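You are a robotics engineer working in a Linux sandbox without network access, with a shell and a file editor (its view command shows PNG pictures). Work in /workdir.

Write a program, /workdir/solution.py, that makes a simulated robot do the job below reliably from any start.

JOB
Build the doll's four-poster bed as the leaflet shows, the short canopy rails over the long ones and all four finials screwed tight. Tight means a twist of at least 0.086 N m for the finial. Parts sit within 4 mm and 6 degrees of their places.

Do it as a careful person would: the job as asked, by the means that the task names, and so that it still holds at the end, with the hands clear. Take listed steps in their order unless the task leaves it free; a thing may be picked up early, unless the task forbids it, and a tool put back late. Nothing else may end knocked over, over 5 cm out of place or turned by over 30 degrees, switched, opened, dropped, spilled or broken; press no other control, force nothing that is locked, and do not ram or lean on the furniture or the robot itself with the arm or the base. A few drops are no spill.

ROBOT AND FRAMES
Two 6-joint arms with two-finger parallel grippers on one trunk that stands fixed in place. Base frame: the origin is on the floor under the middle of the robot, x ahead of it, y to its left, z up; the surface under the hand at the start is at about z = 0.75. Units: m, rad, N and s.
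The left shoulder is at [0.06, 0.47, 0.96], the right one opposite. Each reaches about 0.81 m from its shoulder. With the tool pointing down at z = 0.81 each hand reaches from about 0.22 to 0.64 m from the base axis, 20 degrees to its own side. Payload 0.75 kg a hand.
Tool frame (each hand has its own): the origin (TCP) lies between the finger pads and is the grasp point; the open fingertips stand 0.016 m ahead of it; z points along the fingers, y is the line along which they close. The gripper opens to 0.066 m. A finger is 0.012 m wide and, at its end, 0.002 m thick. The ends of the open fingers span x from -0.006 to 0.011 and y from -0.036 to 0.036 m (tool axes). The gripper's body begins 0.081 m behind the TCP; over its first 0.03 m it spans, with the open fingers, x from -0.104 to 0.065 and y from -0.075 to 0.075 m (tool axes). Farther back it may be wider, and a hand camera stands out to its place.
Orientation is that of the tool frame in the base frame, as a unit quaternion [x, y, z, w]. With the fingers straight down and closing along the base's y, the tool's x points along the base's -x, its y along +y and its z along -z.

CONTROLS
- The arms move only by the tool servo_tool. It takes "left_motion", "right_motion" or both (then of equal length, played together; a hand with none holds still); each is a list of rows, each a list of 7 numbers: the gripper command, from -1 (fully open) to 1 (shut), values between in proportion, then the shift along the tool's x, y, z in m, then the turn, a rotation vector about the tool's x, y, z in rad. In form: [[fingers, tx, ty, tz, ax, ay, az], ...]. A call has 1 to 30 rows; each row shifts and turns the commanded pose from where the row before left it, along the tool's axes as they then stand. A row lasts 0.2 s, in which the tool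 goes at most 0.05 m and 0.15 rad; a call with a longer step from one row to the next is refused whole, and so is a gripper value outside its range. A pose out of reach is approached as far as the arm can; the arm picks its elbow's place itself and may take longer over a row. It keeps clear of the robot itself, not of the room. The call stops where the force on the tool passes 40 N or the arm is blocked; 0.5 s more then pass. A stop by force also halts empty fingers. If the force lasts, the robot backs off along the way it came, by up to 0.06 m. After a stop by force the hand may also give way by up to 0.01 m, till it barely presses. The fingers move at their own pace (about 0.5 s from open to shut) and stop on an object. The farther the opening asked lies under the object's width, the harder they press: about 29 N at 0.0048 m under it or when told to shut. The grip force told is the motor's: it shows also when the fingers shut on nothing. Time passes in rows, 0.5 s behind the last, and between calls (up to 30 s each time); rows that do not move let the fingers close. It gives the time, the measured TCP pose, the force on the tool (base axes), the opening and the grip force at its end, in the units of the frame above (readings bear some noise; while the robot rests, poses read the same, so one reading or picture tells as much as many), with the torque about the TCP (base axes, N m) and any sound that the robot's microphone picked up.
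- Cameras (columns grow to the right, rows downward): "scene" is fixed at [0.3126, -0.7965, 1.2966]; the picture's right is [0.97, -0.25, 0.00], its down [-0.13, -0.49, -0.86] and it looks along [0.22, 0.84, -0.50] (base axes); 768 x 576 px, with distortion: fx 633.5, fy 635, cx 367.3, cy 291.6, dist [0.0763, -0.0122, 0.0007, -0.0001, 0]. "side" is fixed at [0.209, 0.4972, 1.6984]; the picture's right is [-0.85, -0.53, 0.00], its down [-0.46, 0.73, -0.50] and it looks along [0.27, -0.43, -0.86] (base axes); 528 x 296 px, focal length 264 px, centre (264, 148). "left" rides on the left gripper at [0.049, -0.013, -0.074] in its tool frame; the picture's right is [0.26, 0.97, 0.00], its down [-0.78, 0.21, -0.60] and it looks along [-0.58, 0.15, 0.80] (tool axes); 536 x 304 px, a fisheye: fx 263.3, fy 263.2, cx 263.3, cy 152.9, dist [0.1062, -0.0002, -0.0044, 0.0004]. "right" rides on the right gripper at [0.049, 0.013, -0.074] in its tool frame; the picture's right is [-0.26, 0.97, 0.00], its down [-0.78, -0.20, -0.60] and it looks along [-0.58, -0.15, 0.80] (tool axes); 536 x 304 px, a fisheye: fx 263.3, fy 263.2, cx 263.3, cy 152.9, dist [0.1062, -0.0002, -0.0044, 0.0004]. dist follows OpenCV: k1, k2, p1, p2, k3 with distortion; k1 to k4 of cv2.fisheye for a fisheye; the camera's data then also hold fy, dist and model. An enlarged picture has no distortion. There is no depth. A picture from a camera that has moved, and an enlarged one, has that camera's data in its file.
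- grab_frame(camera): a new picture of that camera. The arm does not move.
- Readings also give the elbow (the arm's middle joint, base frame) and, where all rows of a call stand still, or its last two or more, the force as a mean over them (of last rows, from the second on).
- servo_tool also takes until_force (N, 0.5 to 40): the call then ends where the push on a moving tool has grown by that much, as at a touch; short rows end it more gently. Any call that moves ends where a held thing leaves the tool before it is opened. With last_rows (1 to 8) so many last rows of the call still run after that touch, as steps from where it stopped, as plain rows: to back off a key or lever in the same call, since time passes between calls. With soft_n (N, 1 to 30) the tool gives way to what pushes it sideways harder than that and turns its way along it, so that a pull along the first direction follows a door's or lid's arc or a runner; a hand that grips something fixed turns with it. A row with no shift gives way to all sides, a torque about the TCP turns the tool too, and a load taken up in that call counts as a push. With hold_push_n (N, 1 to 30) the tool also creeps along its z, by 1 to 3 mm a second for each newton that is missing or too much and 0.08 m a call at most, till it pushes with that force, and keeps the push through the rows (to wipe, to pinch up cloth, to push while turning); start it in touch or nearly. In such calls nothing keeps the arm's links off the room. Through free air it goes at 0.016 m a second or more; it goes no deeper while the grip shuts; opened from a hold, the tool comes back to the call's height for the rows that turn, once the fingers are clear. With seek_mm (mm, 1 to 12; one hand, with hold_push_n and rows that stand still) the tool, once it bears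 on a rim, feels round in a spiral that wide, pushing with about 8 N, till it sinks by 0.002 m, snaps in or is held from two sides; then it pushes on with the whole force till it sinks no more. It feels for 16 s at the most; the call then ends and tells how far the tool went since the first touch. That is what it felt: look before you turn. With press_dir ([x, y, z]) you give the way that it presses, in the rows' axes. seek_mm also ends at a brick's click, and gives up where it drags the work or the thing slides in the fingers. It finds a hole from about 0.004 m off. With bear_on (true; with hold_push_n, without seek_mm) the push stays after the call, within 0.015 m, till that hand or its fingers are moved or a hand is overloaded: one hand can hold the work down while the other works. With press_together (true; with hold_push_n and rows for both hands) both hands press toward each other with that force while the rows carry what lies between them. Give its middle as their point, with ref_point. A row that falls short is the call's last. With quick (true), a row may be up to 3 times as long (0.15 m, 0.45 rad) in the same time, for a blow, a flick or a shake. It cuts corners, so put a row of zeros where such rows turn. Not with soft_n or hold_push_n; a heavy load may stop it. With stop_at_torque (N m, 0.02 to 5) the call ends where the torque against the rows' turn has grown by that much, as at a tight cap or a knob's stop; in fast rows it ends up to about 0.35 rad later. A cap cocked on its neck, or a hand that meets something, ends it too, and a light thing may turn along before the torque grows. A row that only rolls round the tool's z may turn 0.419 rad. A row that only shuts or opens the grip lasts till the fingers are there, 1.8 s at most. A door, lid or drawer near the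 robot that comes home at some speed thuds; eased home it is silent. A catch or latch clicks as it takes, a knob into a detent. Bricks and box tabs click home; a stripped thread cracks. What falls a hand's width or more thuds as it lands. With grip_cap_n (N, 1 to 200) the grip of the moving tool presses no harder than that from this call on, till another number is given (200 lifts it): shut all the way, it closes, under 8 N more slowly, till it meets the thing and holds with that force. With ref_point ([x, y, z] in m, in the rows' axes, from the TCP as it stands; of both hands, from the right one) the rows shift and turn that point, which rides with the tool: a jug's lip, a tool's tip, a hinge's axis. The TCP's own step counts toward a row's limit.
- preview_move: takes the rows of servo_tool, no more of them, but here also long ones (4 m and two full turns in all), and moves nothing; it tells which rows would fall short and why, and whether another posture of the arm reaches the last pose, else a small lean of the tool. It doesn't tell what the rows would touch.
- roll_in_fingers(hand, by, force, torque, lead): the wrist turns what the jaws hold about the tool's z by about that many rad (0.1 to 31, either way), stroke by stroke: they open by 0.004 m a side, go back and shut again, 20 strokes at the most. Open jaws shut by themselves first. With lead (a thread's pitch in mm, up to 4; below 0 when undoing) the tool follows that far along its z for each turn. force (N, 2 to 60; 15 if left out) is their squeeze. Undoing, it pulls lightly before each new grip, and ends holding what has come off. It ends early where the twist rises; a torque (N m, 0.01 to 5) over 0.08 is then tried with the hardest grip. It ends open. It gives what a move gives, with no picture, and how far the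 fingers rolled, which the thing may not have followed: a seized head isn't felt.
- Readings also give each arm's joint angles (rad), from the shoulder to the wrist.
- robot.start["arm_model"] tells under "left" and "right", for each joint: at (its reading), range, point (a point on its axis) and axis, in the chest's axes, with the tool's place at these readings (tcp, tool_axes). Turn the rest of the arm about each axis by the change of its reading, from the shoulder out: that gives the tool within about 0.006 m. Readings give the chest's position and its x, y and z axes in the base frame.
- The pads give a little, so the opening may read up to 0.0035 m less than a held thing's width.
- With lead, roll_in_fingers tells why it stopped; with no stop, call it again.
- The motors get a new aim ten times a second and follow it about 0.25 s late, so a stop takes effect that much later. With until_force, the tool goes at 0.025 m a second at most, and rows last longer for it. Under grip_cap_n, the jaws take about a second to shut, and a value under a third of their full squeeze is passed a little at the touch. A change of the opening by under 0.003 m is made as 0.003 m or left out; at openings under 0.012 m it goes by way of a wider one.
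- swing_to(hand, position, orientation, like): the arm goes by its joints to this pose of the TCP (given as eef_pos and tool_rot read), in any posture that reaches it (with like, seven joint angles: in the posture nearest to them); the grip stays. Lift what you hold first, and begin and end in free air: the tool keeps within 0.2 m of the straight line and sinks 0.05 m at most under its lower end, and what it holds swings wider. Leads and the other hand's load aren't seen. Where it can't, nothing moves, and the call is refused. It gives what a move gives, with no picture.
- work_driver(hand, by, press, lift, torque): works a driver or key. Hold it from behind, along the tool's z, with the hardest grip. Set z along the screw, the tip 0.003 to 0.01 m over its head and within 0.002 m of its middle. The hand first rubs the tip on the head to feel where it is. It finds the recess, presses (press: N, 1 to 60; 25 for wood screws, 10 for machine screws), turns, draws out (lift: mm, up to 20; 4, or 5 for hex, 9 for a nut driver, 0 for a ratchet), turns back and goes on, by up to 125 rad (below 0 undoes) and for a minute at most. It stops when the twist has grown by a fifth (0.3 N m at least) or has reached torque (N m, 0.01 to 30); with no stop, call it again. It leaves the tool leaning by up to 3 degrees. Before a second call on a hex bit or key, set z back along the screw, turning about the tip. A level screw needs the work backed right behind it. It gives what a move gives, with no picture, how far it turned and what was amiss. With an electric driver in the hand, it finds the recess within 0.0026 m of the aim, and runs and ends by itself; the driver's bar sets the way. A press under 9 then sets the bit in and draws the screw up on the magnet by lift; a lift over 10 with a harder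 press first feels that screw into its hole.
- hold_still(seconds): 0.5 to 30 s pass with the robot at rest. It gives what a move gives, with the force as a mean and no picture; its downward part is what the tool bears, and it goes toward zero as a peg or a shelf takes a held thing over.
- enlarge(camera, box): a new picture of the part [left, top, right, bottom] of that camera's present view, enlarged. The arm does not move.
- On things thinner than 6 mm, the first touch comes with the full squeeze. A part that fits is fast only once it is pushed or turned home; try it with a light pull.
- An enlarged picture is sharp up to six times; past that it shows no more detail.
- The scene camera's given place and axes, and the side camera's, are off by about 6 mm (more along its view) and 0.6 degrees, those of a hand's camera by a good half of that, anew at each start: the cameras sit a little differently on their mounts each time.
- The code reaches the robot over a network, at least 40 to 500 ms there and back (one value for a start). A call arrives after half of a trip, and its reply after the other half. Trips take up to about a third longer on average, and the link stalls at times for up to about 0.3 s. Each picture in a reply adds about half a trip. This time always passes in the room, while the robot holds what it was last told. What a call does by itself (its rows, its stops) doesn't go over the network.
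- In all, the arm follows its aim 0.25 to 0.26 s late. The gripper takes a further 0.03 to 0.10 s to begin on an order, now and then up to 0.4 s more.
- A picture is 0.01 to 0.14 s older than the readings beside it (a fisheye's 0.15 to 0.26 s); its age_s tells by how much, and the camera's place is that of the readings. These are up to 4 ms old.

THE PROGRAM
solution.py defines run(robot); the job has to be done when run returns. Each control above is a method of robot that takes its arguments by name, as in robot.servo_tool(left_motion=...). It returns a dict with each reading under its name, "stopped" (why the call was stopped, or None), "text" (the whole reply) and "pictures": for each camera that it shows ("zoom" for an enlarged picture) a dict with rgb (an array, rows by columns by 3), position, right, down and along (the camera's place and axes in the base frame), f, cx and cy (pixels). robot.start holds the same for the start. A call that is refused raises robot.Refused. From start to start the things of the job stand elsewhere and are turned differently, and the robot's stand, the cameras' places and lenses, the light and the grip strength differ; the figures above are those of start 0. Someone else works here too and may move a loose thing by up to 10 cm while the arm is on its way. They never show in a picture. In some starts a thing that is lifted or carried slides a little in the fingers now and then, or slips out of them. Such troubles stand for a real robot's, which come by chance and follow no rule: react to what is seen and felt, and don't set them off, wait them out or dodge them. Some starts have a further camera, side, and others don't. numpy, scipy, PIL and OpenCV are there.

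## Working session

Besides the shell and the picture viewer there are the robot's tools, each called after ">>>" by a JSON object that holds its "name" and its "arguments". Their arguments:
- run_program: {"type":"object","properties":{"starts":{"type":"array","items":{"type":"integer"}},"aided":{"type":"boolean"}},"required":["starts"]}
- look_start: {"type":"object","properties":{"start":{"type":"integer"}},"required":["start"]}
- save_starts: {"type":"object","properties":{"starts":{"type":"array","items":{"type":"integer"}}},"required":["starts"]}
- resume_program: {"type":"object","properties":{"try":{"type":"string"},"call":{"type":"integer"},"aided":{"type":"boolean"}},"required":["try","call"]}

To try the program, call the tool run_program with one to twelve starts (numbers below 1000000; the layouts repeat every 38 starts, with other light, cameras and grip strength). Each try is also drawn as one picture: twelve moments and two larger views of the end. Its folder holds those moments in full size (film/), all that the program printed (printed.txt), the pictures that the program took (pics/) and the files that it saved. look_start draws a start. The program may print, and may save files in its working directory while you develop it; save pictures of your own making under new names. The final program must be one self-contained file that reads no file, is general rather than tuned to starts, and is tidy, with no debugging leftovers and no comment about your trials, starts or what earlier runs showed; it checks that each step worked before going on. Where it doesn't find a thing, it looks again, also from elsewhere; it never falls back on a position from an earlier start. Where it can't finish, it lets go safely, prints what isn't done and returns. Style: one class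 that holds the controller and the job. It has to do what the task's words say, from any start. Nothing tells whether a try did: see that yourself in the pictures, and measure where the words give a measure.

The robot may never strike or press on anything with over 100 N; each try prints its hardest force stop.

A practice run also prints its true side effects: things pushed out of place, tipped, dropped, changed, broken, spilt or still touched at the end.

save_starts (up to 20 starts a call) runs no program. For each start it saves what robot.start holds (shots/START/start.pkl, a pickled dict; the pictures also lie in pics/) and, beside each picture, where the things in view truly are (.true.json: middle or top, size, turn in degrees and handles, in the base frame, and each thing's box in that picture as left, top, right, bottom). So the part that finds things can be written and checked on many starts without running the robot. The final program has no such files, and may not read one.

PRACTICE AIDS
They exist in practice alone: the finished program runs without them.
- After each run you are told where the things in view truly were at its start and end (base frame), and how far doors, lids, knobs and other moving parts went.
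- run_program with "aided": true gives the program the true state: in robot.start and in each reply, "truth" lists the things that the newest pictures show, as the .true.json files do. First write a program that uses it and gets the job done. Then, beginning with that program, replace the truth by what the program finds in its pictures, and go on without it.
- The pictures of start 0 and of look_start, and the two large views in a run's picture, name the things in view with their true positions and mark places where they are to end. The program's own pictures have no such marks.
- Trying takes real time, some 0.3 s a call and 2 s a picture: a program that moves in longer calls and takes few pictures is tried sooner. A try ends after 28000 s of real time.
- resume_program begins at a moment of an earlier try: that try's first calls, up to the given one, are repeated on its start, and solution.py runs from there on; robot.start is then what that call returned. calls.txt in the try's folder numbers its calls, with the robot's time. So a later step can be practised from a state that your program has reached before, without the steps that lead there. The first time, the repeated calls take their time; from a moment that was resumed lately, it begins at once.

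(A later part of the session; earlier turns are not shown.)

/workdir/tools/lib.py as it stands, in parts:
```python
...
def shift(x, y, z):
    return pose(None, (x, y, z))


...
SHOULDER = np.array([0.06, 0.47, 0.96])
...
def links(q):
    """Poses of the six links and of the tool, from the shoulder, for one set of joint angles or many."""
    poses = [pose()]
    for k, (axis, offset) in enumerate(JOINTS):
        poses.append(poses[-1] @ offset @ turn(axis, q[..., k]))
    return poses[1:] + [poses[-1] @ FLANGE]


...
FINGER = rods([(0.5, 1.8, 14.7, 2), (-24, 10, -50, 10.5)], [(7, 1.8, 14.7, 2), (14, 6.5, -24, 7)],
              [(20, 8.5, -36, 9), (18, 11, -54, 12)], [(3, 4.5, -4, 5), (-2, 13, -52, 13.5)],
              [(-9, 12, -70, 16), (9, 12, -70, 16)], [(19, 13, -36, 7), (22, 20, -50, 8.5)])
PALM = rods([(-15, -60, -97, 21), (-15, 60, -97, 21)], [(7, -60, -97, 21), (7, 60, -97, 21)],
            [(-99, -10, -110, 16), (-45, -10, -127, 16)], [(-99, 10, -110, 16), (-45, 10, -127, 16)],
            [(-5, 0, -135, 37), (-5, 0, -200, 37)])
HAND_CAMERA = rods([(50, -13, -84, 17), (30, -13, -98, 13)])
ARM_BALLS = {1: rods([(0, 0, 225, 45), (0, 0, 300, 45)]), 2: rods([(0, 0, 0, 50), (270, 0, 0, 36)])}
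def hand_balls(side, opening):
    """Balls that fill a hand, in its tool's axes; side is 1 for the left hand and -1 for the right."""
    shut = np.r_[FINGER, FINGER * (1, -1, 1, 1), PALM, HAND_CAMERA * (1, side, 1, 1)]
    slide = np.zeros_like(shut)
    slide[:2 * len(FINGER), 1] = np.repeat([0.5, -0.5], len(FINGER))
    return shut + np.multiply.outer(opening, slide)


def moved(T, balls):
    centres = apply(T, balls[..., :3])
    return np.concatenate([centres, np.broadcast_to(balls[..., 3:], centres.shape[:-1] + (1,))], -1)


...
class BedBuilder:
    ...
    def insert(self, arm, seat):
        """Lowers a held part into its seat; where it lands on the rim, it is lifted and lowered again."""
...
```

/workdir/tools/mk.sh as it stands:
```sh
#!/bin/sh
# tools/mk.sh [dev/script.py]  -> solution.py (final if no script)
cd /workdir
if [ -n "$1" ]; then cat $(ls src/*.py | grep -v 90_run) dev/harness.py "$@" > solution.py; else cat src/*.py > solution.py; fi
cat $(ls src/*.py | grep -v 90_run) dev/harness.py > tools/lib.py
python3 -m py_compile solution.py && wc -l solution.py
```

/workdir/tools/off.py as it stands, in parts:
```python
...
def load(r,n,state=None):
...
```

>>> {"name": "run_program", "arguments": {"starts": [20,21,22,23,24,25]}}

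```text
start 20: the program ran to its end; ended at 2493 s after 1176 calls; force stops 0; side effects: none; picture: runs/033_start20/film.png
truly, at the start (base frame, m): doll bed frame middle [0.525, -0.052, 0.78], turned -95.0 degrees; bed slat middle [0.323, 0.264, 0.771], turned -93.0 degrees; bed slat middle [0.381, 0.261, 0.771], turned -93.0 degrees; bed slat middle [0.439, 0.258, 0.771], turned -93.0 degrees; bed slat middle [0.497, 0.255, 0.771], turned -93.0 degrees; doll bed headboard middle [0.45, -0.31, 0.811], turned -90.0 degrees; doll bed footboard middle [0.45, -0.4, 0.793], turned -90.0 degrees; bedpost middle [0.585, -0.271, 0.853], turned -90.0 degrees; bedpost middle [0.585, -0.327, 0.853], turned -90.0 degrees; bedpost middle [0.585, -0.383, 0.853], turned -90.0 degrees; bedpost middle [0.585, -0.439, 0.853], turned -90.0 degrees; long canopy rail middle [0.321, -0.038, 0.77], turned -94.0 degrees; short canopy rail middle [0.553, 0.252, 0.77], turned -93.0 degrees; long canopy rail middle [0.373, -0.042, 0.77], turned -94.0 degrees; short canopy rail middle [0.607, 0.248, 0.77], turned -93.0 degrees; finial middle [0.345, -0.258, 0.768], turned -54.0 degrees
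truly, at the end (base frame, m): doll bed frame middle [0.525, -0.052, 0.78], turned -97.0 degrees; bed slat middle [0.529, -0.024, 0.805], turned 173.0 degrees; bed slat middle [0.535, 0.034, 0.805], turned 173.0 degrees; bed slat middle [0.522, -0.081, 0.805], turned -7.0 degrees; bed slat middle [0.514, -0.139, 0.805], turned -7.0 degrees; doll bed headboard middle [0.541, 0.082, 0.845], turned 83.0 degrees; doll bed footboard middle [0.509, -0.186, 0.827], turned -97.0 degrees; bedpost middle [0.588, -0.196, 0.888], turned -9.0 degrees; bedpost middle [0.43, -0.177, 0.887], turned -100.0 degrees; bedpost middle [0.462, 0.091, 0.888], turned -99.0 degrees; bedpost middle [0.62, 0.073, 0.888], turned -10.0 degrees; long canopy rail middle [0.446, -0.043, 0.962], turned -97.0 degrees; short canopy rail middle [0.509, -0.187, 0.97], turned 173.0 degrees; long canopy rail middle [0.605, -0.061, 0.962], turned -97.0 degrees; short canopy rail middle [0.541, 0.082, 0.97], turned -6.0 degrees; finial middle [0.43, -0.177, 0.987], turned 133.0 degrees

start 21: the program ran to its end; ended at 844 s after 531 calls; force stops 0; side effects: none; picture: runs/033_start21/film.png
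truly, at the start (base frame, m): doll bed frame middle [0.547, 0.0, 0.78], turned -91.0 degrees; bed slat middle [0.381, 0.29, 0.771], turned -90.0 degrees; bed slat middle [0.439, 0.29, 0.771], turned -90.0 degrees; bed slat middle [0.497, 0.29, 0.771], turned -90.0 degrees; bed slat middle [0.555, 0.29, 0.771], turned -90.0 degrees; doll bed headboard middle [0.506, -0.261, 0.811], turned -90.0 degrees; doll bed footboard middle [0.506, -0.351, 0.793], turned -90.0 degrees; bedpost middle [0.641, -0.222, 0.853], turned -90.0 degrees; bedpost middle [0.641, -0.278, 0.853], turned -90.0 degrees; bedpost middle [0.641, -0.334, 0.853], turned -90.0 degrees; bedpost middle [0.641, -0.39, 0.853], turned -90.0 degrees; long canopy rail middle [0.358, -0.002, 0.77], turned -88.0 degrees; short canopy rail middle [0.611, 0.29, 0.77], turned -90.0 degrees; long canopy rail middle [0.41, 0.0, 0.77], turned -88.0 degrees; short canopy rail middle [0.665, 0.29, 0.77], turned -90.0 degrees; finial middle [0.455, -0.16, 0.76], turned 97.0 degrees
truly, at the end (base frame, m): doll bed frame middle [0.549, -0.001, 0.78], turned -91.0 degrees; bed slat middle [0.55, 0.028, 0.805], turned 179.0 degrees; bed slat middle [0.551, 0.086, 0.805], turned -1.0 degrees; bed slat middle [0.55, -0.03, 0.805], turned -1.0 degrees; bed slat middle [0.549, -0.088, 0.805], turned 179.0 degrees; doll bed headboard middle [0.551, 0.134, 0.845], turned 89.0 degrees; doll bed footboard middle [0.548, -0.136, 0.827], turned -91.0 degrees; bedpost middle [0.468, -0.135, 0.887], turned -91.0 degrees; bedpost middle [0.628, -0.137, 0.887], turned -90.0 degrees; bedpost middle [0.471, 0.135, 0.887], turned -90.0 degrees; bedpost middle [0.631, 0.133, 0.887], turned -91.0 degrees; long canopy rail middle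 [0.358, -0.002, 0.77], turned -88.0 degrees; short canopy rail middle [0.611, 0.29, 0.77], turned -90.0 degrees; long canopy rail middle [0.532, 0.372, 0.773], turned -83.0 degrees; short canopy rail middle [0.665, 0.29, 0.77], turned -90.0 degrees; finial middle [0.455, -0.16, 0.76], turned 97.0 degrees
Setback while trying to fit a long rail: the left arm fell short: out of reach
Setback while trying to recover: the left arm fell short: out of reach
Setback while trying to recover: the left arm fell short: out of reach
Setback while trying to recover: the left arm fell short: out of reach
Setback while trying to recover: the left arm fell short: out of reach
Setback while trying to recover: the left arm fell short: out of reach
Setback while trying to withdraw: the left arm fell short: out of reach
Not done: fit a long rail; fit a long rail; fit a short rail; fit a short rail; fit a finial; fit a finial; fit a finial; fit a finial; tighten a finial; tighten a finial; tighten a finial; tighten a finial; check the finished bed

start 22: the program ran to its end; ended at 2297 s after 1206 calls; force stops 0; side effects: none; picture: runs/033_start22/film.png
truly, at the start (base frame, m): doll bed frame middle [0.525, -0.006, 0.78], turned -90.0 degrees; bed slat middle [0.319, 0.281, 0.771], turned -87.0 degrees; bed slat middle [0.377, 0.284, 0.771], turned -87.0 degrees; bed slat middle [0.435, 0.286, 0.771], turned -87.0 degrees; bed slat middle [0.493, 0.289, 0.771], turned -87.0 degrees; doll bed headboard middle [0.45, -0.26, 0.811], turned -90.0 degrees; doll bed footboard middle [0.45, -0.35, 0.793], turned -90.0 degrees; bedpost middle [0.585, -0.221, 0.853], turned -90.0 degrees; bedpost middle [0.585, -0.277, 0.853], turned -90.0 degrees; bedpost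 middle [0.585, -0.333, 0.853], turned -90.0 degrees; bedpost middle [0.585, -0.389, 0.853], turned -90.0 degrees; long canopy rail middle [0.317, 0.0, 0.77], turned -90.0 degrees; short canopy rail middle [0.548, 0.292, 0.77], turned -87.0 degrees; long canopy rail middle [0.369, 0.0, 0.77], turned -90.0 degrees; short canopy rail middle [0.602, 0.294, 0.77], turned -87.0 degrees; finial middle [0.372, -0.171, 0.763], turned 81.0 degrees
truly, at the end (base frame, m): doll bed frame middle [0.528, -0.007, 0.78], turned -93.0 degrees; bed slat middle [0.527, -0.036, 0.805], turned -3.0 degrees; bed slat middle [0.53, 0.022, 0.805], turned 177.0 degrees; bed slat middle [0.532, 0.079, 0.805], turned -3.0 degrees; bed slat middle [0.524, -0.094, 0.805], turned 177.0 degrees; doll bed headboard middle [0.534, 0.127, 0.845], turned 87.0 degrees; doll bed footboard middle [0.521, -0.142, 0.827], turned -93.0 degrees; bedpost middle [0.454, 0.131, 0.887], turned -5.0 degrees; bedpost middle [0.442, -0.138, 0.888], turned -95.0 degrees; bedpost middle [0.602, -0.146, 0.887], turned -95.0 degrees; bedpost middle [0.614, 0.124, 0.887], turned -6.0 degrees; long canopy rail middle [0.448, -0.004, 0.962], turned -93.0 degrees; short canopy rail middle [0.521, -0.143, 0.97], turned 177.0 degrees; long canopy rail middle [0.607, -0.011, 0.962], turned -93.0 degrees; short canopy rail middle [0.534, 0.127, 0.97], turned -3.0 degrees; finial middle [0.442, -0.138, 0.987], turned 17.0 degrees

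start 23: the program ran to its end; ended at 2653 s after 1203 calls; force stops 0; side effects: none; picture: runs/033_start23/film.png
truly, at the start (base frame, m): doll bed frame middle [0.507, -0.037, 0.78], turned -86.0 degrees; bed slat middle [0.33, 0.267, 0.771], turned -95.0 degrees; bed slat middle [0.388, 0.262, 0.771], turned -95.0 degrees; bed slat middle [0.446, 0.256, 0.771], turned -95.0 degrees; bed slat middle [0.503, 0.251, 0.771], turned -95.0 degrees; doll bed headboard middle [0.452, -0.303, 0.811], turned -90.0 degrees; doll bed footboard middle [0.452, -0.393, 0.793], turned -90.0 degrees; bedpost middle [0.586, -0.263, 0.853], turned -90.0 degrees; bedpost middle [0.587, -0.319, 0.853], turned -90.0 degrees; bedpost middle [0.587, -0.375, 0.853], turned -90.0 degrees; bedpost middle [0.587, -0.431, 0.853], turned -90.0 degrees; long canopy rail middle [0.317, -0.05, 0.77], turned -90.0 degrees; short canopy rail middle [0.559, 0.246, 0.77], turned -95.0 degrees; long canopy rail middle [0.369, -0.05, 0.77], turned -90.0 degrees; short canopy rail middle [0.613, 0.241, 0.77], turned -95.0 degrees; finial middle [0.345, -0.247, 0.768], turned -98.0 degrees
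truly, at the end (base frame, m): doll bed frame middle [0.509, -0.038, 0.78], turned -86.0 degrees; bed slat middle [0.507, -0.009, 0.805], turned -176.0 degrees; bed slat middle [0.503, 0.049, 0.805], turned -176.0 degrees; bed slat middle [0.515, -0.124, 0.805], turned -176.0 degrees; bed slat middle [0.511, -0.066, 0.805], turned 4.0 degrees; doll bed headboard middle [0.499, 0.097, 0.845], turned 94.0 degrees; doll bed footboard middle [0.518, -0.172, 0.827], turned -86.0 degrees; bedpost middle [0.598, -0.167, 0.887], turned -89.0 degrees; bedpost middle [0.438, -0.178, 0.887], turned 0.0 degrees; bedpost middle [0.42, 0.092, 0.887], turned -89.0 degrees; bedpost middle [0.579, 0.103, 0.887], turned -88.0 degrees; long canopy rail middle [0.589, -0.032, 0.962], turned -86.0 degrees; short canopy rail middle [0.499, 0.097, 0.97], turned 4.0 degrees; long canopy rail middle [0.429, -0.044, 0.962], turned -86.0 degrees; short canopy rail middle [0.518, -0.173, 0.97], turned -177.0 degrees; finial middle [0.598, -0.167, 0.987], turned -123.0 degrees

start 24: the program ran to its end; ended at 2334 s after 1201 calls; force stops 0; side effects: none; picture: runs/033_start24/film.png
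truly, at the start (base frame, m): doll bed frame middle [0.52, -0.002, 0.78], turned -99.0 degrees; bed slat middle [0.325, 0.31, 0.771], turned -94.0 degrees; bed slat middle [0.382, 0.305, 0.771], turned -94.0 degrees; bed slat middle [0.44, 0.301, 0.771], turned -94.0 degrees; bed slat middle [0.498, 0.296, 0.771], turned -94.0 degrees; doll bed headboard middle [0.45, -0.26, 0.811], turned -90.0 degrees; doll bed footboard middle [0.45, -0.35, 0.793], turned -90.0 degrees; bedpost middle [0.585, -0.221, 0.853], turned -90.0 degrees; bedpost middle [0.585, -0.277, 0.853], turned -90.0 degrees; bedpost middle [0.585, -0.333, 0.853], turned -90.0 degrees; bedpost middle [0.585, -0.389, 0.853], turned -90.0 degrees; long canopy rail middle [0.312, 0.002, 0.77], turned -91.0 degrees; short canopy rail middle [0.554, 0.292, 0.77], turned -94.0 degrees; long canopy rail middle [0.364, 0.001, 0.77], turned -91.0 degrees; short canopy rail middle [0.608, 0.288, 0.77], turned -94.0 degrees; finial middle [0.29, -0.188, 0.76], turned -157.0 degrees
truly, at the end (base frame, m): doll bed frame middle [0.516, -0.01, 0.78], turned -103.0 degrees; bed slat middle [0.523, 0.019, 0.805], turned 167.0 degrees; bed slat middle [0.536, 0.075, 0.805], turned -13.0 degrees; bed slat middle [0.51, -0.038, 0.805], turned -13.0 degrees; bed slat middle [0.497, -0.094, 0.805], turned 167.0 degrees; doll bed headboard middle [0.546, 0.122, 0.845], turned 77.0 degrees; doll bed footboard middle [0.487, -0.141, 0.827], turned -103.0 degrees; bedpost middle [0.565, -0.159, 0.887], turned -106.0 degrees; bedpost middle [0.408, -0.124, 0.887], turned -15.0 degrees; bedpost middle [0.468, 0.14, 0.887], turned -103.0 degrees; bedpost middle [0.624, 0.104, 0.887], turned -15.0 degrees; long canopy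 rail middle [0.438, 0.008, 0.962], turned -103.0 degrees; short canopy rail middle [0.487, -0.141, 0.97], turned 167.0 degrees; long canopy rail middle [0.595, -0.027, 0.962], turned -103.0 degrees; short canopy rail middle [0.546, 0.123, 0.97], turned -13.0 degrees; finial middle [0.408, -0.124, 0.987], turned 124.0 degrees

start 25: the program ran to its end; ended at 1991 s after 1094 calls; force stops 0; side effects: none; picture: runs/033_start25/film.png
truly, at the start (base frame, m): doll bed frame middle [0.544, 0.026, 0.78], turned 93.0 degrees; bed slat middle [0.329, 0.31, 0.771], turned -87.0 degrees; bed slat middle [0.387, 0.314, 0.771], turned -87.0 degrees; bed slat middle [0.445, 0.317, 0.771], turned -87.0 degrees; bed slat middle [0.503, 0.321, 0.771], turned -87.0 degrees; doll bed headboard middle [0.45, -0.26, 0.811], turned -90.0 degrees; doll bed footboard middle [0.45, -0.35, 0.793], turned -90.0 degrees; bedpost middle [0.585, -0.221, 0.853], turned -90.0 degrees; bedpost middle [0.585, -0.277, 0.853], turned -90.0 degrees; bedpost middle [0.585, -0.333, 0.853], turned -90.0 degrees; bedpost middle [0.585, -0.389, 0.853], turned -90.0 degrees; long canopy rail middle [0.313, -0.009, 0.77], turned -88.0 degrees; short canopy rail middle [0.559, 0.324, 0.77], turned -87.0 degrees; long canopy rail middle [0.365, -0.008, 0.77], turned -88.0 degrees; short canopy rail middle [0.613, 0.327, 0.77], turned -87.0 degrees; finial middle [0.372, -0.226, 0.768], turned 135.0 degrees
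truly, at the end (base frame, m): doll bed frame middle [0.546, 0.026, 0.78], turned 93.0 degrees; bed slat middle [0.548, -0.003, 0.805], turned -177.0 degrees; bed slat middle [0.545, 0.055, 0.805], turned -177.0 degrees; bed slat middle [0.542, 0.113, 0.805], turned 3.0 degrees; bed slat middle [0.551, -0.061, 0.805], turned 2.0 degrees; doll bed headboard middle [0.54, 0.161, 0.845], turned 93.0 degrees; doll bed footboard middle [0.552, -0.109, 0.827], turned -87.0 degrees; bedpost middle [0.632, -0.105, 0.888], turned 1.0 degrees; bedpost middle [0.473, -0.112, 0.887], turned -87.0 degrees; bedpost middle [0.46, 0.157, 0.887], turned -89.0 degrees; bedpost middle [0.62, 0.164, 0.888], turned 3.0 degrees; long canopy rail middle [0.627, 0.03, 0.962], turned -88.0 degrees; short canopy rail middle [0.553, -0.108, 0.97], turned -177.0 degrees; long canopy rail middle [0.467, 0.023, 0.962], turned -87.0 degrees; short canopy rail middle [0.54, 0.161, 0.97], turned 2.0 degrees; finial middle [0.46, 0.157, 0.993], turned -119.0 degrees
Setback while trying to fit a finial: the left arm fell short: stopped in row 5 (left hand): the held thing left the tool; the commanded pose is now the measured one
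Setback while trying to fit a finial: no finial is to be seen
Setback while trying to fit a finial: no grip brings the finial to its place
Setback while trying to fit a finial: no grip brings the finial to its place
Setback while trying to fit a finial: no grip brings the finial to its place
Setback while trying to fit a finial: no grip brings the finial to its place
Setback while trying to fit a finial: no grip brings the finial to its place
Not done: fit a finial; tighten a finial; tighten a finial; tighten a finial; tighten a finial; check the finished bed
```

View /workdir/runs/033_start25/film.png

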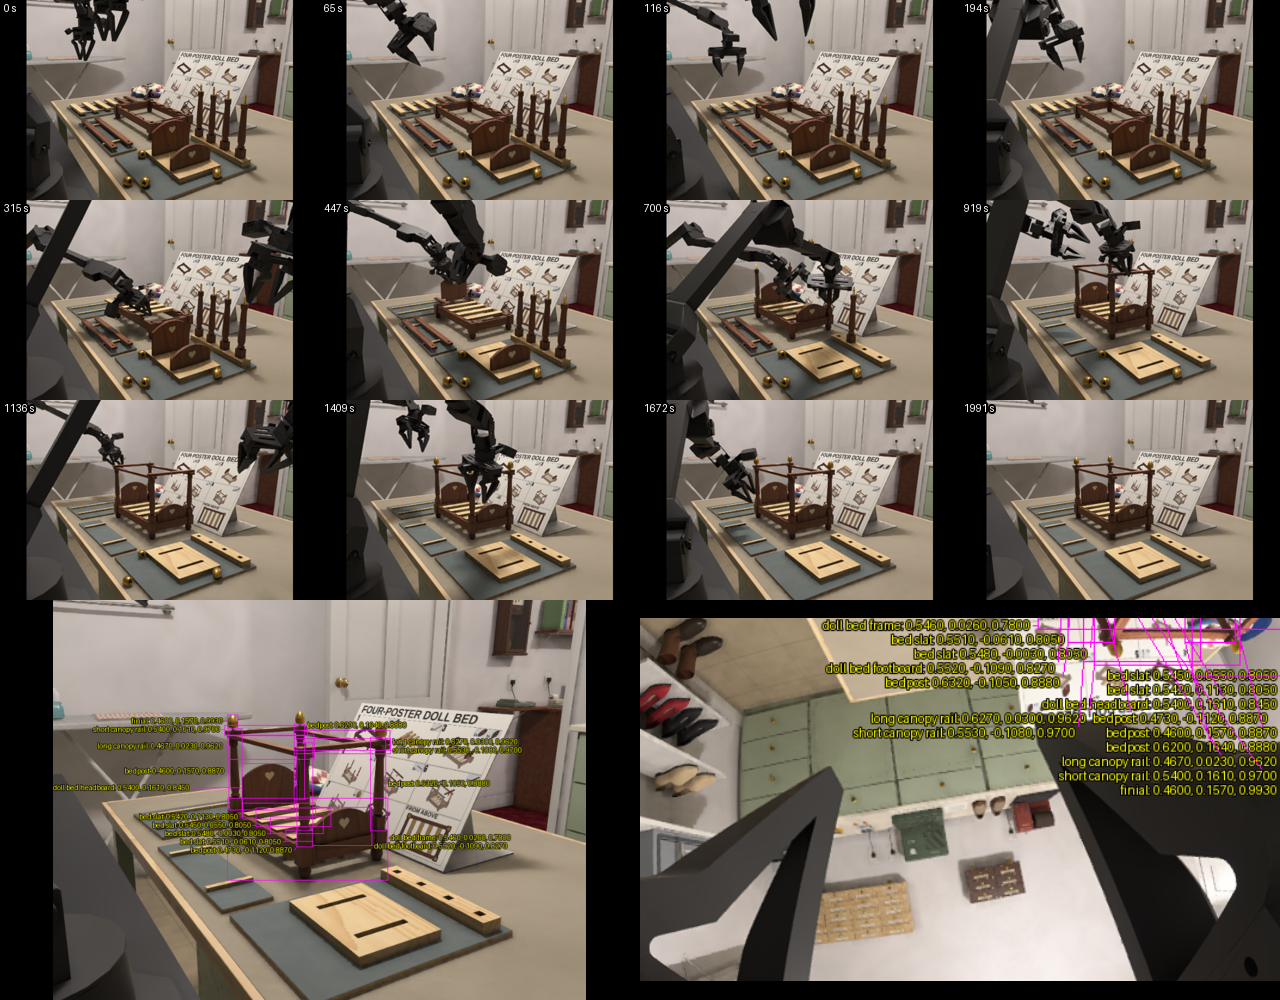

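```bash
cd /workdir; tail -30 tmp/mem.log | sort -n | tail -2; ls runs/033_start21 runs/033_start21/film; ls runs/033_start21/pics | tail -4; cat runs/033_start21/pics/$(ls runs/033_start21/pics | grep json | tail -1); echo; tail -22 runs/033_start21/calls.txt | cut -c1-200; python3 - <<'E'
import json,glob
for s in range(20):
    for f in glob.glob(f'/workdir/shots/{s}/pics/*.true.json'):
        t=json.load(open(f)); t=t if isinstance(t,list) else t.get('things',t)
        fr=[x for x in t if 'frame' in x['name']]
        if fr: print(s,fr[0]['yaw'],end='; '); break
print(fr[0])
E
```

```text
runs/033_start21:
calls.txt
film
film.png
pics
printed.txt
solution.py

runs/033_start21/film:
00_0s.png
01_27s.png
02_71s.png
03_97s.png
04_150s.png
05_195s.png
06_280s.png
07_350s.png
08_488s.png
09_605s.png
10_796s.png
11_844s.png
557_zoom.json
557_zoom.png
573_zoom.json
573_zoom.png
{"position": [0.5069, 0.4559, 0.8771], "right": [0.9062, 0.4226, 0.0123], "down": [0.3105, -0.6849, 0.6593], "along": [0.2871, -0.5936, -0.7518], "f": 362.1, "cx": 292.0, "cy": 281.3, "age_s": 0.162}
510 807.0 s servo_tool
511 807.8 s servo_tool
512 808.8 s servo_tool
513 809.6 s servo_tool
514 810.6 s servo_tool
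515 811.4 s servo_tool
516 812.4 s servo_tool
517 813.2 s servo_tool
518 814.2 s servo_tool
519 815.0 s servo_tool
520 816.0 s servo_tool
521 816.8 s servo_tool
522 824.4 s servo_tool
523 825.2 s servo_tool
524 825.3 s enlarge
525 827.9 s servo_tool
526 828.6 s servo_tool
527 829.8 s servo_tool
528 831.4 s servo_tool
529 834.8 s servo_tool
530 841.5 s servo_tool
531 844.1 s servo_tool
0 -94.0; 1 -94.0; 2 -85.0; 3 -88.0; 4 92.0; 5 -84.0; 6 -93.0; 7 -92.0; 8 -90.0; 9 81.0; 10 -82.0; 11 -95.0; 12 -88.0; 13 -83.0; 14 -90.0; 15 -93.0; 16 -91.0; 17 -88.0; 18 -84.0; 19 -90.0; {'name': 'doll bed frame', 'centre': [0.514, -0.012, 0.78], 'size': [0.296, 0.186, 0.06], 'yaw': -90.0, 'tilt': 0, 'foot_top_z': [0.75, 0.81], 'box': [210, 132, 290, 209]}
```

>>> {"name": "look_start", "arguments": {"start": 4}}

```text
clock: 0.0
left_eef_pos: [0.3568, 0.218, 1.0613]
left_tool_rot: [0.001, 1.0, 0.004, -0.006]
left_contact_force: [1.0, 0.2, 0.3]
left_ft_torque: [-0.02, 0.0, -0.02]
left_opening: 0.0659
left_grip_force: 0.1
left_joint angles: [0.703, 0.112, 0.0, 1.428, 0.002, 1.618, 0.702]
left_elbow: [0.1309, 0.4099, 1.252]
right_eef_pos: [0.3369, -0.1084, 0.9943]
right_tool_rot: [-0.001, 1.0, -0.006, -0.005]
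right_contact_force: [-1.0, 0.9, -0.1]
right_ft_torque: [0.01, -0.04, 0.01]
right_opening: 0.0659
right_grip_force: 0.1
right_joint angles: [0.918, 0.354, 0.0, 1.307, 0.002, 1.497, 0.915]
right_elbow: [0.157, -0.3429, 1.221]
chest position: [0.0001, -0.0002, 0.9599]
chest axes: [[1.0, 0.0, 0.0], [0.0, 1.0, 0.0], [0.0, 0.0, 1.0]]
pictures: runs/034_start4/pics/000_scene.png, runs/034_start4/pics/000_right.png, runs/034_start4/pics/000_left.png, runs/034_start4/pics/000_side.png
```

```bash
cd /workdir && ls pics keep tmp | head -120 | tr '\n' ' '; cat tools/mont.py; ls runs/033_start25/pics | grep png | sort -n | tail -3;  ls runs/033_start25/pics | wc -l
```

```text
keep: 029_52 029_53 029_54 029_55 029_56 029_57 final_v8.py  pics:  tmp: a.png aims.pkl aims2.pkl b.png ba.txt cal.pkl cal.py cal2.py cal3.pkl cal3.py d1.txt d17.py d2.txt e.py e1.py e2.py e3.py e4.py e5.py e6.py mem.log moves.py o1.txt o2.txt off src_v1 src_v2 src_v3 src_v4 src_v5 src_v6 src_v7 src_v8 surv.py t.py t1.py t2.py t3.py t4.py t5.py t6.py t7.py t8.py t9.py import sys, cv2, numpy as np
def mont(files, out, cols=2, w=None, label=True):
    ims=[]
    for f in files:
        im=cv2.imread(f) if isinstance(f,str) else f
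        if w: im=cv2.resize(im,(w,int(im.shape[0]*w/im.shape[1])),interpolation=cv2.INTER_AREA if w<im.shape[1] else cv2.INTER_CUBIC)
        if label and isinstance(f,str):
            t='/'.join(f.split('/')[-3:]).replace('/pics','')
            cv2.putText(im,t,(3,12),0,0.4,(0,255,255),1)
        ims.append(im)
    H=max(i.shape[0] for i in ims); W=max(i.shape[1] for i in ims)
    rows=(len(ims)+cols-1)//cols
    M=np.zeros((rows*H,cols*W,3),np.uint8)
    for k,i in enumerate(ims):
        M[k//cols*H:k//cols*H+i.shape[0],k%cols*W:k%cols*W+i.shape[1]]=i
    cv2.imwrite(out,M)
if __name__=="__main__":
    mont(sys.argv[4:],sys.argv[1],int(sys.argv[2]),int(sys.argv[3]) or None)
1150_zoom.png
1152_zoom.png
1154_zoom.png
1026
```

View /workdir/runs/034_start4/pics/000_scene.png

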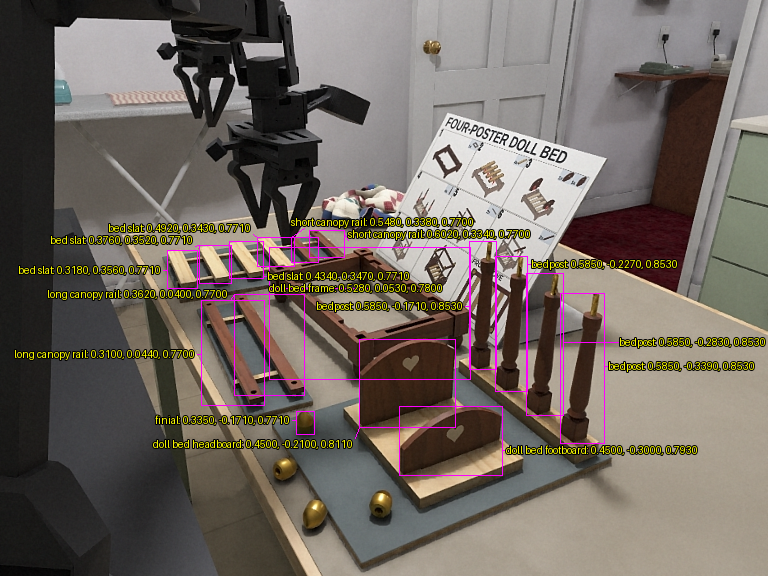

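```bash
cd /workdir/runs && python3 ../tools/mont.py ../tmp/a.png 3 536 $(ls 033_start25/pics/*zoom.png | sort -t/ -k3 -n | sed -n '2p;4p;7p') $(ls 033_start22/pics/*zoom.png | sort -t/ -k3 -n | sed -n '2p;4p;7p')
```

```text
(no output)
```

View /workdir/tmp/a.png

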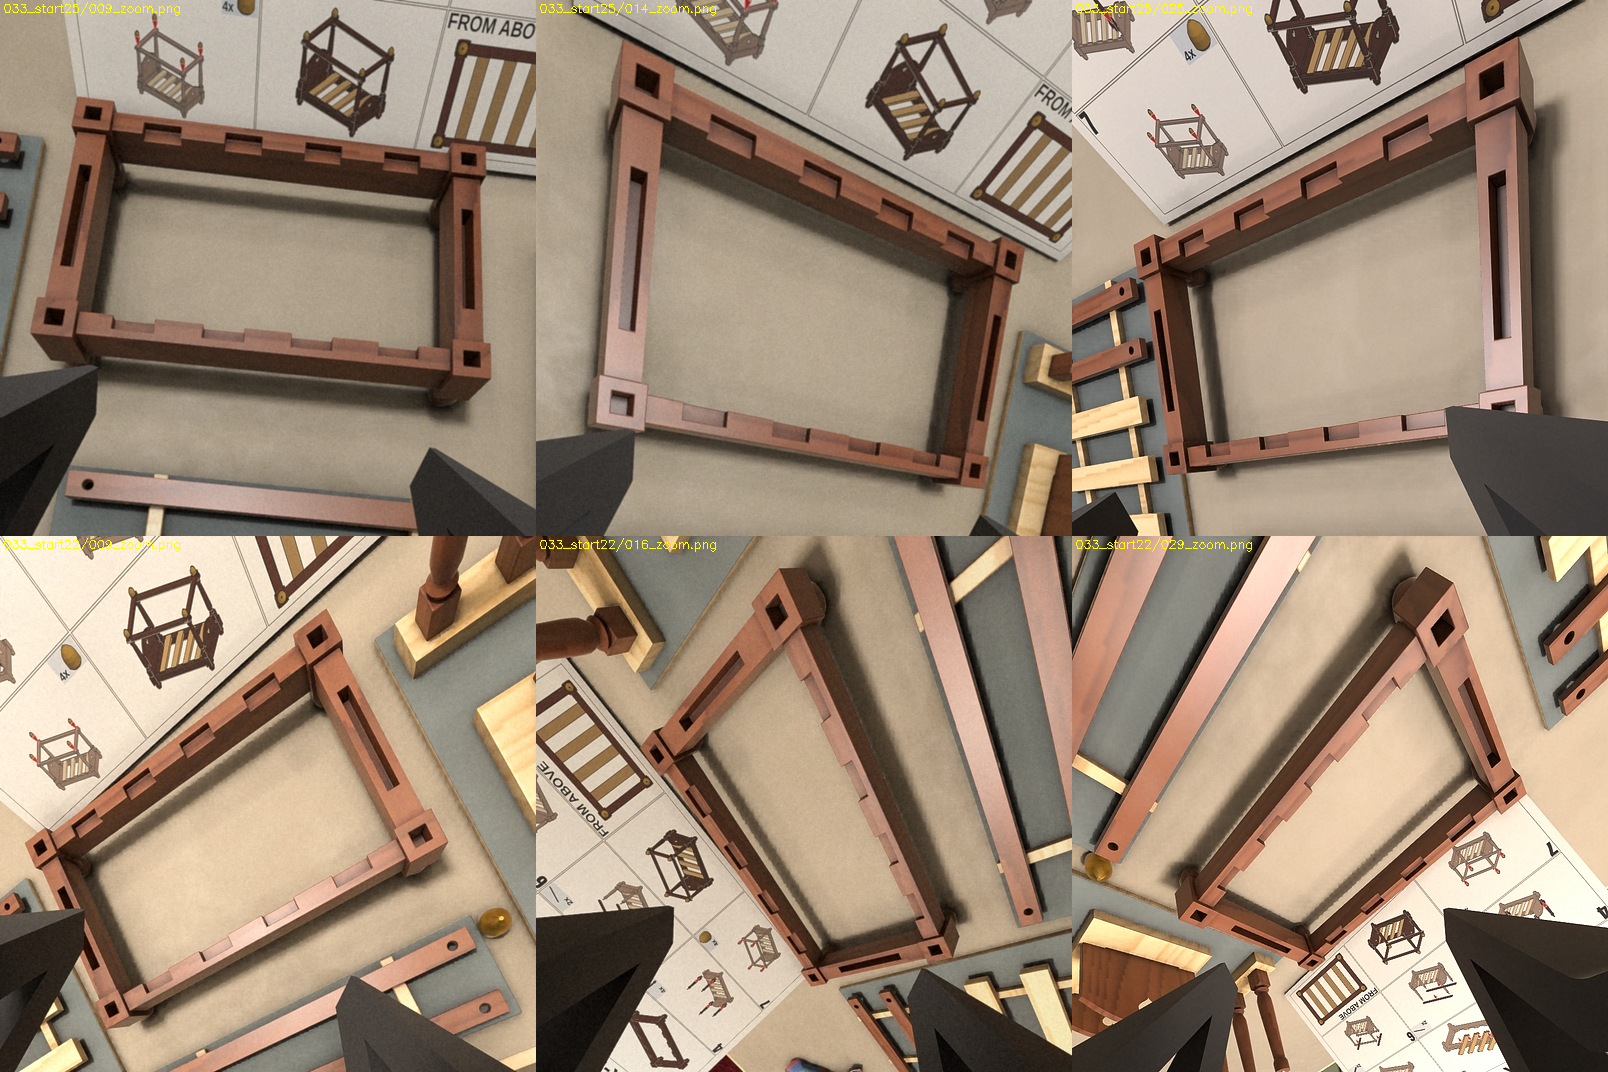

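```bash
cd /workdir/runs && sed -n '494,510p' 033_start21/calls.txt | tr '\n' ';'; python3 ../tools/mont.py ../tmp/a.png 3 500 $(ls 033_start21/pics/*zoom.png | sort -t/ -k3 -n | tail -5) 033_start21/film/10_796s.png; for f in $(ls 033_start21/pics/*zoom.json | sort -t/ -k3 -n | tail -4); do cat $f; echo; done; grep -n "folded" -B3 -A3 ../src/50_moving.py | head -20
```

```text
494 782.1 s servo_tool;495 782.2 s enlarge;496 782.4 s enlarge;497 788.8 s servo_tool;498 788.9 s enlarge;499 791.1 s servo_tool;500 791.2 s enlarge;501 791.3 s enlarge;502 793.8 s servo_tool;503 795.6 s servo_tool;504 795.7 s enlarge;505 795.8 s enlarge;506 803.4 s servo_tool;507 803.5 s enlarge;508 803.7 s enlarge;509 806.0 s servo_tool;510 807.0 s servo_tool;{"position": [0.5987, -0.1882, 1.1592], "right": [-0.5071, -0.519, -0.6881], "down": [-0.8309, 0.082, 0.5504], "along": [-0.2293, 0.8508, -0.4729], "f": 1407.8, "cx": 548.6, "cy": 686.1, "age_s": 0.225}
{"position": [0.331, 0.0191, 1.1261], "right": [0.3155, -0.5633, 0.7636], "down": [-0.622, -0.7306, -0.2819], "along": [0.7167, -0.3861, -0.5809], "f": 1419.7, "cx": -9.2, "cy": 386.5, "age_s": 0.234}
{"position": [0.331, 0.0192, 1.1261], "right": [0.3155, -0.5632, 0.7637], "down": [-0.6218, -0.7307, -0.282], "along": [0.7168, -0.3859, -0.5808], "f": 379.3, "cx": 401.5, "cy": 491.5, "age_s": 0.231}
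{"position": [0.5069, 0.4559, 0.8771], "right": [0.9062, 0.4226, 0.0123], "down": [0.3105, -0.6849, 0.6593], "along": [0.2871, -0.5936, -0.7518], "f": 362.1, "cx": 292.0, "cy": 281.3, "age_s": 0.162}
7-
8-    @staticmethod
9-    def within_range(q):
10:        folded = q[..., 2] + 0.5 * q[..., 4] * np.cos(q[..., 3]) > 3.05
11:        return ((q > JOINT_RANGE[0]) & (q < JOINT_RANGE[1])).all(-1) & ~folded & (outreach(q) > 0.12)
12-
13-    def tool_at(self, arm, q):
14-        return self.where(arm.base) @ links(q + arm.offsets)[-1] @ arm.tool.place
```

View /workdir/tmp/a.png

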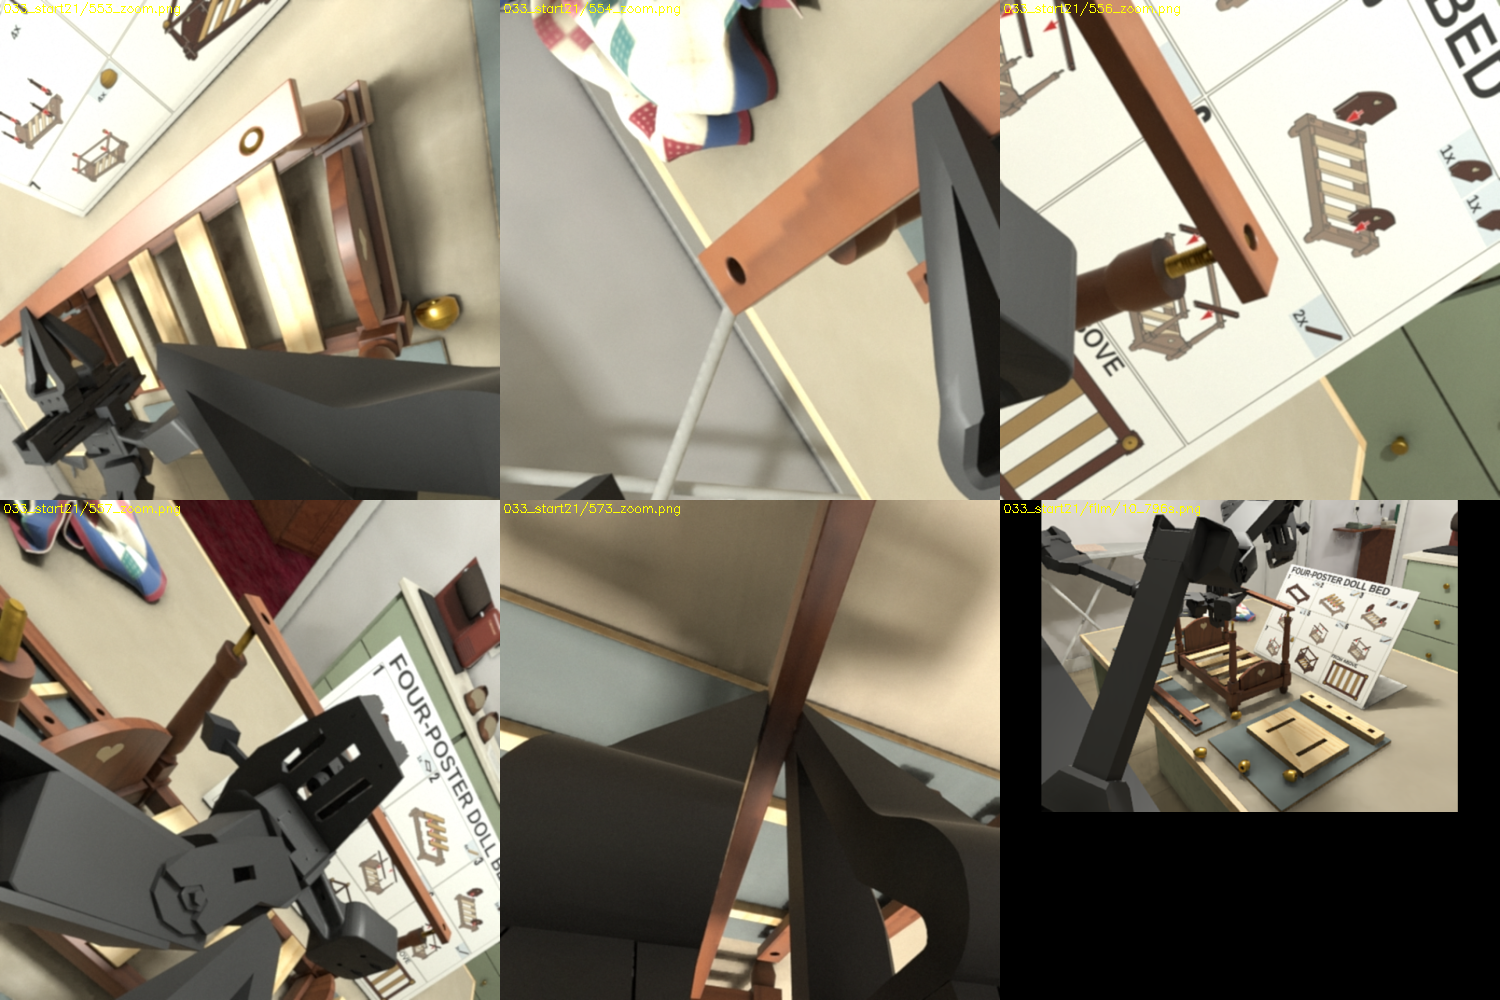

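```bash
cd /workdir && cat > dev/peek.py <<'E'
def run(robot):
    np.set_printoptions(precision=3)
    print(robot.start['text'])
    r = robot.start
    for name, side in (('left', 1), ('right', -1)):
        q = np.delete(r[name + '_joint angles'], 2) * np.array([-side, 1, 1, -side, 1, -side]); print(name, q)
    R = Rotation.from_quat(r['left_tool_rot']).as_matrix()
    for d in ((0, 0, 1), (0, 0, -1), (-1, 0, 0), (0, 1, 0)):
        print(d, robot.preview_move(left_motion=[[1, *(R.T @ d * 0.006).tolist(), 0, 0, 0]] * 6)['text'][:500])
E
tools/mk.sh dev/peek.py
```

```text
2210 solution.py
```

>>> {"name": "resume_program", "arguments": {"try": "033_start21", "call": 509}}

```text
start 21: the program ran to its end; ended at 806 s after 4 calls; force stops 0; side effects: dollbed long1 is still touched; picture: runs/035_start21/film.png
truly, at the start (base frame, m): doll bed frame middle [0.547, 0.0, 0.78], turned -91.0 degrees; bed slat middle [0.381, 0.29, 0.771], turned -90.0 degrees; bed slat middle [0.439, 0.29, 0.771], turned -90.0 degrees; bed slat middle [0.497, 0.29, 0.771], turned -90.0 degrees; bed slat middle [0.555, 0.29, 0.771], turned -90.0 degrees; doll bed headboard middle [0.506, -0.261, 0.811], turned -90.0 degrees; doll bed footboard middle [0.506, -0.351, 0.793], turned -90.0 degrees; bedpost middle [0.641, -0.222, 0.853], turned -90.0 degrees; bedpost middle [0.641, -0.278, 0.853], turned -90.0 degrees; bedpost middle [0.641, -0.334, 0.853], turned -90.0 degrees; bedpost middle [0.641, -0.39, 0.853], turned -90.0 degrees; long canopy rail middle [0.358, -0.002, 0.77], turned -88.0 degrees; short canopy rail middle [0.611, 0.29, 0.77], turned -90.0 degrees; long canopy rail middle [0.41, 0.0, 0.77], turned -88.0 degrees; short canopy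 rail middle [0.665, 0.29, 0.77], turned -90.0 degrees; finial middle [0.455, -0.16, 0.76], turned 97.0 degrees
truly, at the end (base frame, m): doll bed frame middle [0.549, -0.001, 0.78], turned -91.0 degrees; bed slat middle [0.55, 0.028, 0.805], turned 179.0 degrees; bed slat middle [0.551, 0.086, 0.805], turned -1.0 degrees; bed slat middle [0.55, -0.03, 0.805], turned -1.0 degrees; bed slat middle [0.549, -0.088, 0.805], turned 179.0 degrees; doll bed headboard middle [0.551, 0.134, 0.845], turned 89.0 degrees; doll bed footboard middle [0.548, -0.136, 0.827], turned -91.0 degrees; bedpost middle [0.468, -0.135, 0.887], turned -91.0 degrees; bedpost middle [0.628, -0.137, 0.887], turned -90.0 degrees; bedpost middle [0.471, 0.135, 0.887], turned -90.0 degrees; bedpost middle [0.631, 0.133, 0.887], turned -91.0 degrees; long canopy rail middle [0.358, -0.002, 0.77], turned -88.0 degrees; short canopy rail middle [0.611, 0.29, 0.77], turned -90.0 degrees; long canopy rail middle [0.63, -0.002, 0.989], turned -91.0 degrees; short canopy rail middle [0.665, 0.29, 0.77], turned -90.0 degrees; finial middle [0.455, -0.16, 0.76], turned 97.0 degrees
clock: 806.0
left_eef_pos: [0.6156, 0.0293, 0.9856]
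left_tool_rot: [0.503, 0.516, 0.472, 0.508]
left_contact_force: [0.4, -0.5, -1.0]
left_ft_torque: [0.07, -0.19, 0.22]
left_opening: 0.0068
left_grip_force: 30.0
left_joint angles: [0.887, 0.944, 0.0, 0.948, -1.789, 0.89, 0.431]
left_elbow: [0.2359, 0.255, 1.088]
left hand out of reach, approached as far as the arm can: row 4 (row 4: the arm would meet the other arm; short by 0.004 m and 0.0 rad)
right_eef_pos: [0.397, -0.0117, 1.0753]
right_tool_rot: [0.637, 0.493, 0.513, 0.298]
right_contact_force: [-3.8, -6.4, 1.1]
right_ft_torque: [-0.04, 0.04, -0.26]
right_opening: 0.0659
right_grip_force: 0.1
right_joint angles: [1.241, 0.387, 0.0, 1.454, -1.372, 1.058, -2.608]
right_elbow: [0.1148, -0.3101, 1.215]
left joints allow a turn about the tool's z of: [3.491, -0.349]
chest position: [-0.0001, -0.0001, 0.9602]
chest axes: [[1.0, 0.0, 0.0], [0.0, 1.0, 0.0], [0.0, 0.0, 1.0]]
left [-0.887  0.944  0.948  1.789  0.89  -0.431]
right [ 1.241  0.387  1.454 -1.372  1.058 -2.608]
(0, 0, 1) left hand would fall short: row 1, 2, 3, 4, 5, 6 (row 1: the arm would meet the other arm; short by 0.006 m and 0.0 rad; another posture of the arm reaches the last pose)
(0, 0, -1) every row is in reach
(-1, 0, 0) left hand would fall short: row 1, 2, 3, 4, 5, 6 (row 1: the arm would meet the other arm; short by 0.006 m and 0.0 rad; no clear posture reaches the last pose from here; it does with the tool turned by [0.0, 0.262, -0.035] rad about the base axes)
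(0, 1, 0) every row is in reach
```

```bash
cd /workdir && cat > tmp/g.py <<'E'
import sys; sys.path.insert(0,'/workdir/tools')
from off import *
ql=np.array([-0.887,0.944,0.948,1.789,0.89,-0.431]); qr=np.array([1.241,0.387,1.454,-1.372,1.058,-2.608])
def balls(side,q,o):
    base=shift(*SHOULDER*(1,side,1)); poses=links(q)
    return np.concatenate([moved(base@poses[-1],hand_balls(side,o))]+[moved(base@poses[k],b) for k,b in ARM_BALLS.items()],-2)
a,b=balls(1,ql,.007),balls(-1,qr,.066)
D=cdist(a[:,:3],b[:,:3])-a[:,3:]-b[:,3]
print(len(FINGER)*2,len(PALM),len(HAND_CAMERA),len(a))
for k in np.argsort(D,None)[:6]:
    i,j=np.unravel_index(k,D.shape); print(i,j,D[i,j]*1e3,a[i]*1e3,b[j]*1e3, hand_balls(-1,.066)[min(j,len(hand_balls(1,0))-1)]*1e3)
E
python3 tmp/g.py; cd runs; python3 - <<'E'
import json,glob,re
fs=sorted(glob.glob('033_start25/pics/*zoom.json'),key=lambda f:int(re.findall(r'(\d+)_zoom',f)[0]))
calls=[l.split() for l in open('033_start25/calls.txt') if 'enlarge' in l]
print(len(fs),len(calls))
print(' '.join('%s:%s'%(re.findall(r'(\d+)_zoom',f)[0],c[1].split('.')[0]) for f,c in list(zip(fs,calls))[-135:]))
E
```

```text
80 23 3 116
102 54 17.256601560483904 [415.   28.9 993.3  37. ] [ 399.8    8.4 1043.4    2. ] [  7.  -34.8  14.7   2. ]
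102 40 17.733618910458716 [415.   28.9 993.3  37. ] [ 399.8    2.3 1041.     2. ] [  0.5 -34.8  14.7   2. ]
102 55 18.009903531698015 [415.   28.9 993.3  37. ] [ 397.6    8.6 1043.9    2.3] [  7.4 -35.1  12.6   2.3]
102 41 18.535714070674967 [415.   28.9 993.3  37. ] [ 397.8    1.4 1041.1    2.3] [ -0.3 -35.1  12.7   2.3]
102 56 18.94644309399613 [415.   28.9 993.3  37. ] [ 395.2    8.8 1044.6    2.6] [  7.8 -35.4  10.1   2.6]
102 42 19.521163605587102 [415.   28.9 993.3  37. ] [ 395.5    0.4 1041.2    2.6] [ -1.2 -35.4  10.3   2.6]
509 509
840:1245 841:1245 844:1250 845:1250 847:1252 848:1252 852:1256 853:1256 855:1264 862:1271 864:1275 870:1287 875:1292 877:1299 879:1304 880:1304 883:1308 884:1308 886:1310 887:1310 891:1315 892:1315 894:1322 899:1328 901:1333 908:1344 913:1350 916:1359 917:1359 919:1363 920:1363 923:1367 924:1367 926:1368 927:1369 931:1373 932:1373 936:1387 938:1389 940:1392 942:1395 944:1401 948:1412 950:1419 952:1424 954:1432 956:1436 958:1440 960:1441 962:1444 964:1449 966:1453 968:1455 970:1462 973:1474 975:1479 981:1514 983:1516 985:1523 988:1532 991:1540 993:1542 995:1547 997:1549 999:1556 1001:1560 1003:1565 1005:1571 1007:1576 1011:1587 1013:1590 1015:1593 1017:1595 1020:1608 1022:1613 1024:1618 1027:1631 1029:1634 1031:1639 1033:1644 1038:1680 1040:1682 1042:1687 1044:1693 1046:1699 1048:1702 1050:1705 1052:1708 1054:1711 1056:1716 1058:1723 1060:1726 1062:1730 1064:1731 1067:1741 1072:1774 1074:1776 1076:1779 1078:1782 1080:1786 1082:1792 1084:1795 1086:1797 1088:1801 1090:1807 1092:1810 1094:1812 1096:1815 1098:1817 1100:1822 1102:1828 1104:1834 1106:1837 1108:1840 1110:1843 1112:1851 1114:1857 1117:1860 1119:1864 1121:1871 1125:1901 1127:1903 1129:1908 1131:1913 1133:1919 1135:1921 1137:1925 1139:1928 1141:1932 1143:1934 1146:1941 1148:1945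 1150:1948 1152:1953 1154:1958
```

```bash
cd /workdir/runs/033_start25/pics && python3 ../../../tools/mont.py ../../../tmp/a.png 5 320 $(for n in 899 901 908 913 916 931 936 938 940 942 944 948 950 952 954 956 958 960 962 964; do echo ${n}_zoom.png; done);  python3 ../../../tools/mont.py ../../../tmp/b.png 5 320 $(for n in 966 968 970 973 975 981 983 985 988 991 993 995 997 999 1001 1003 1005 1007 1011 1013; do echo ${n}_zoom.png; done)
```

```text
(no output)
```

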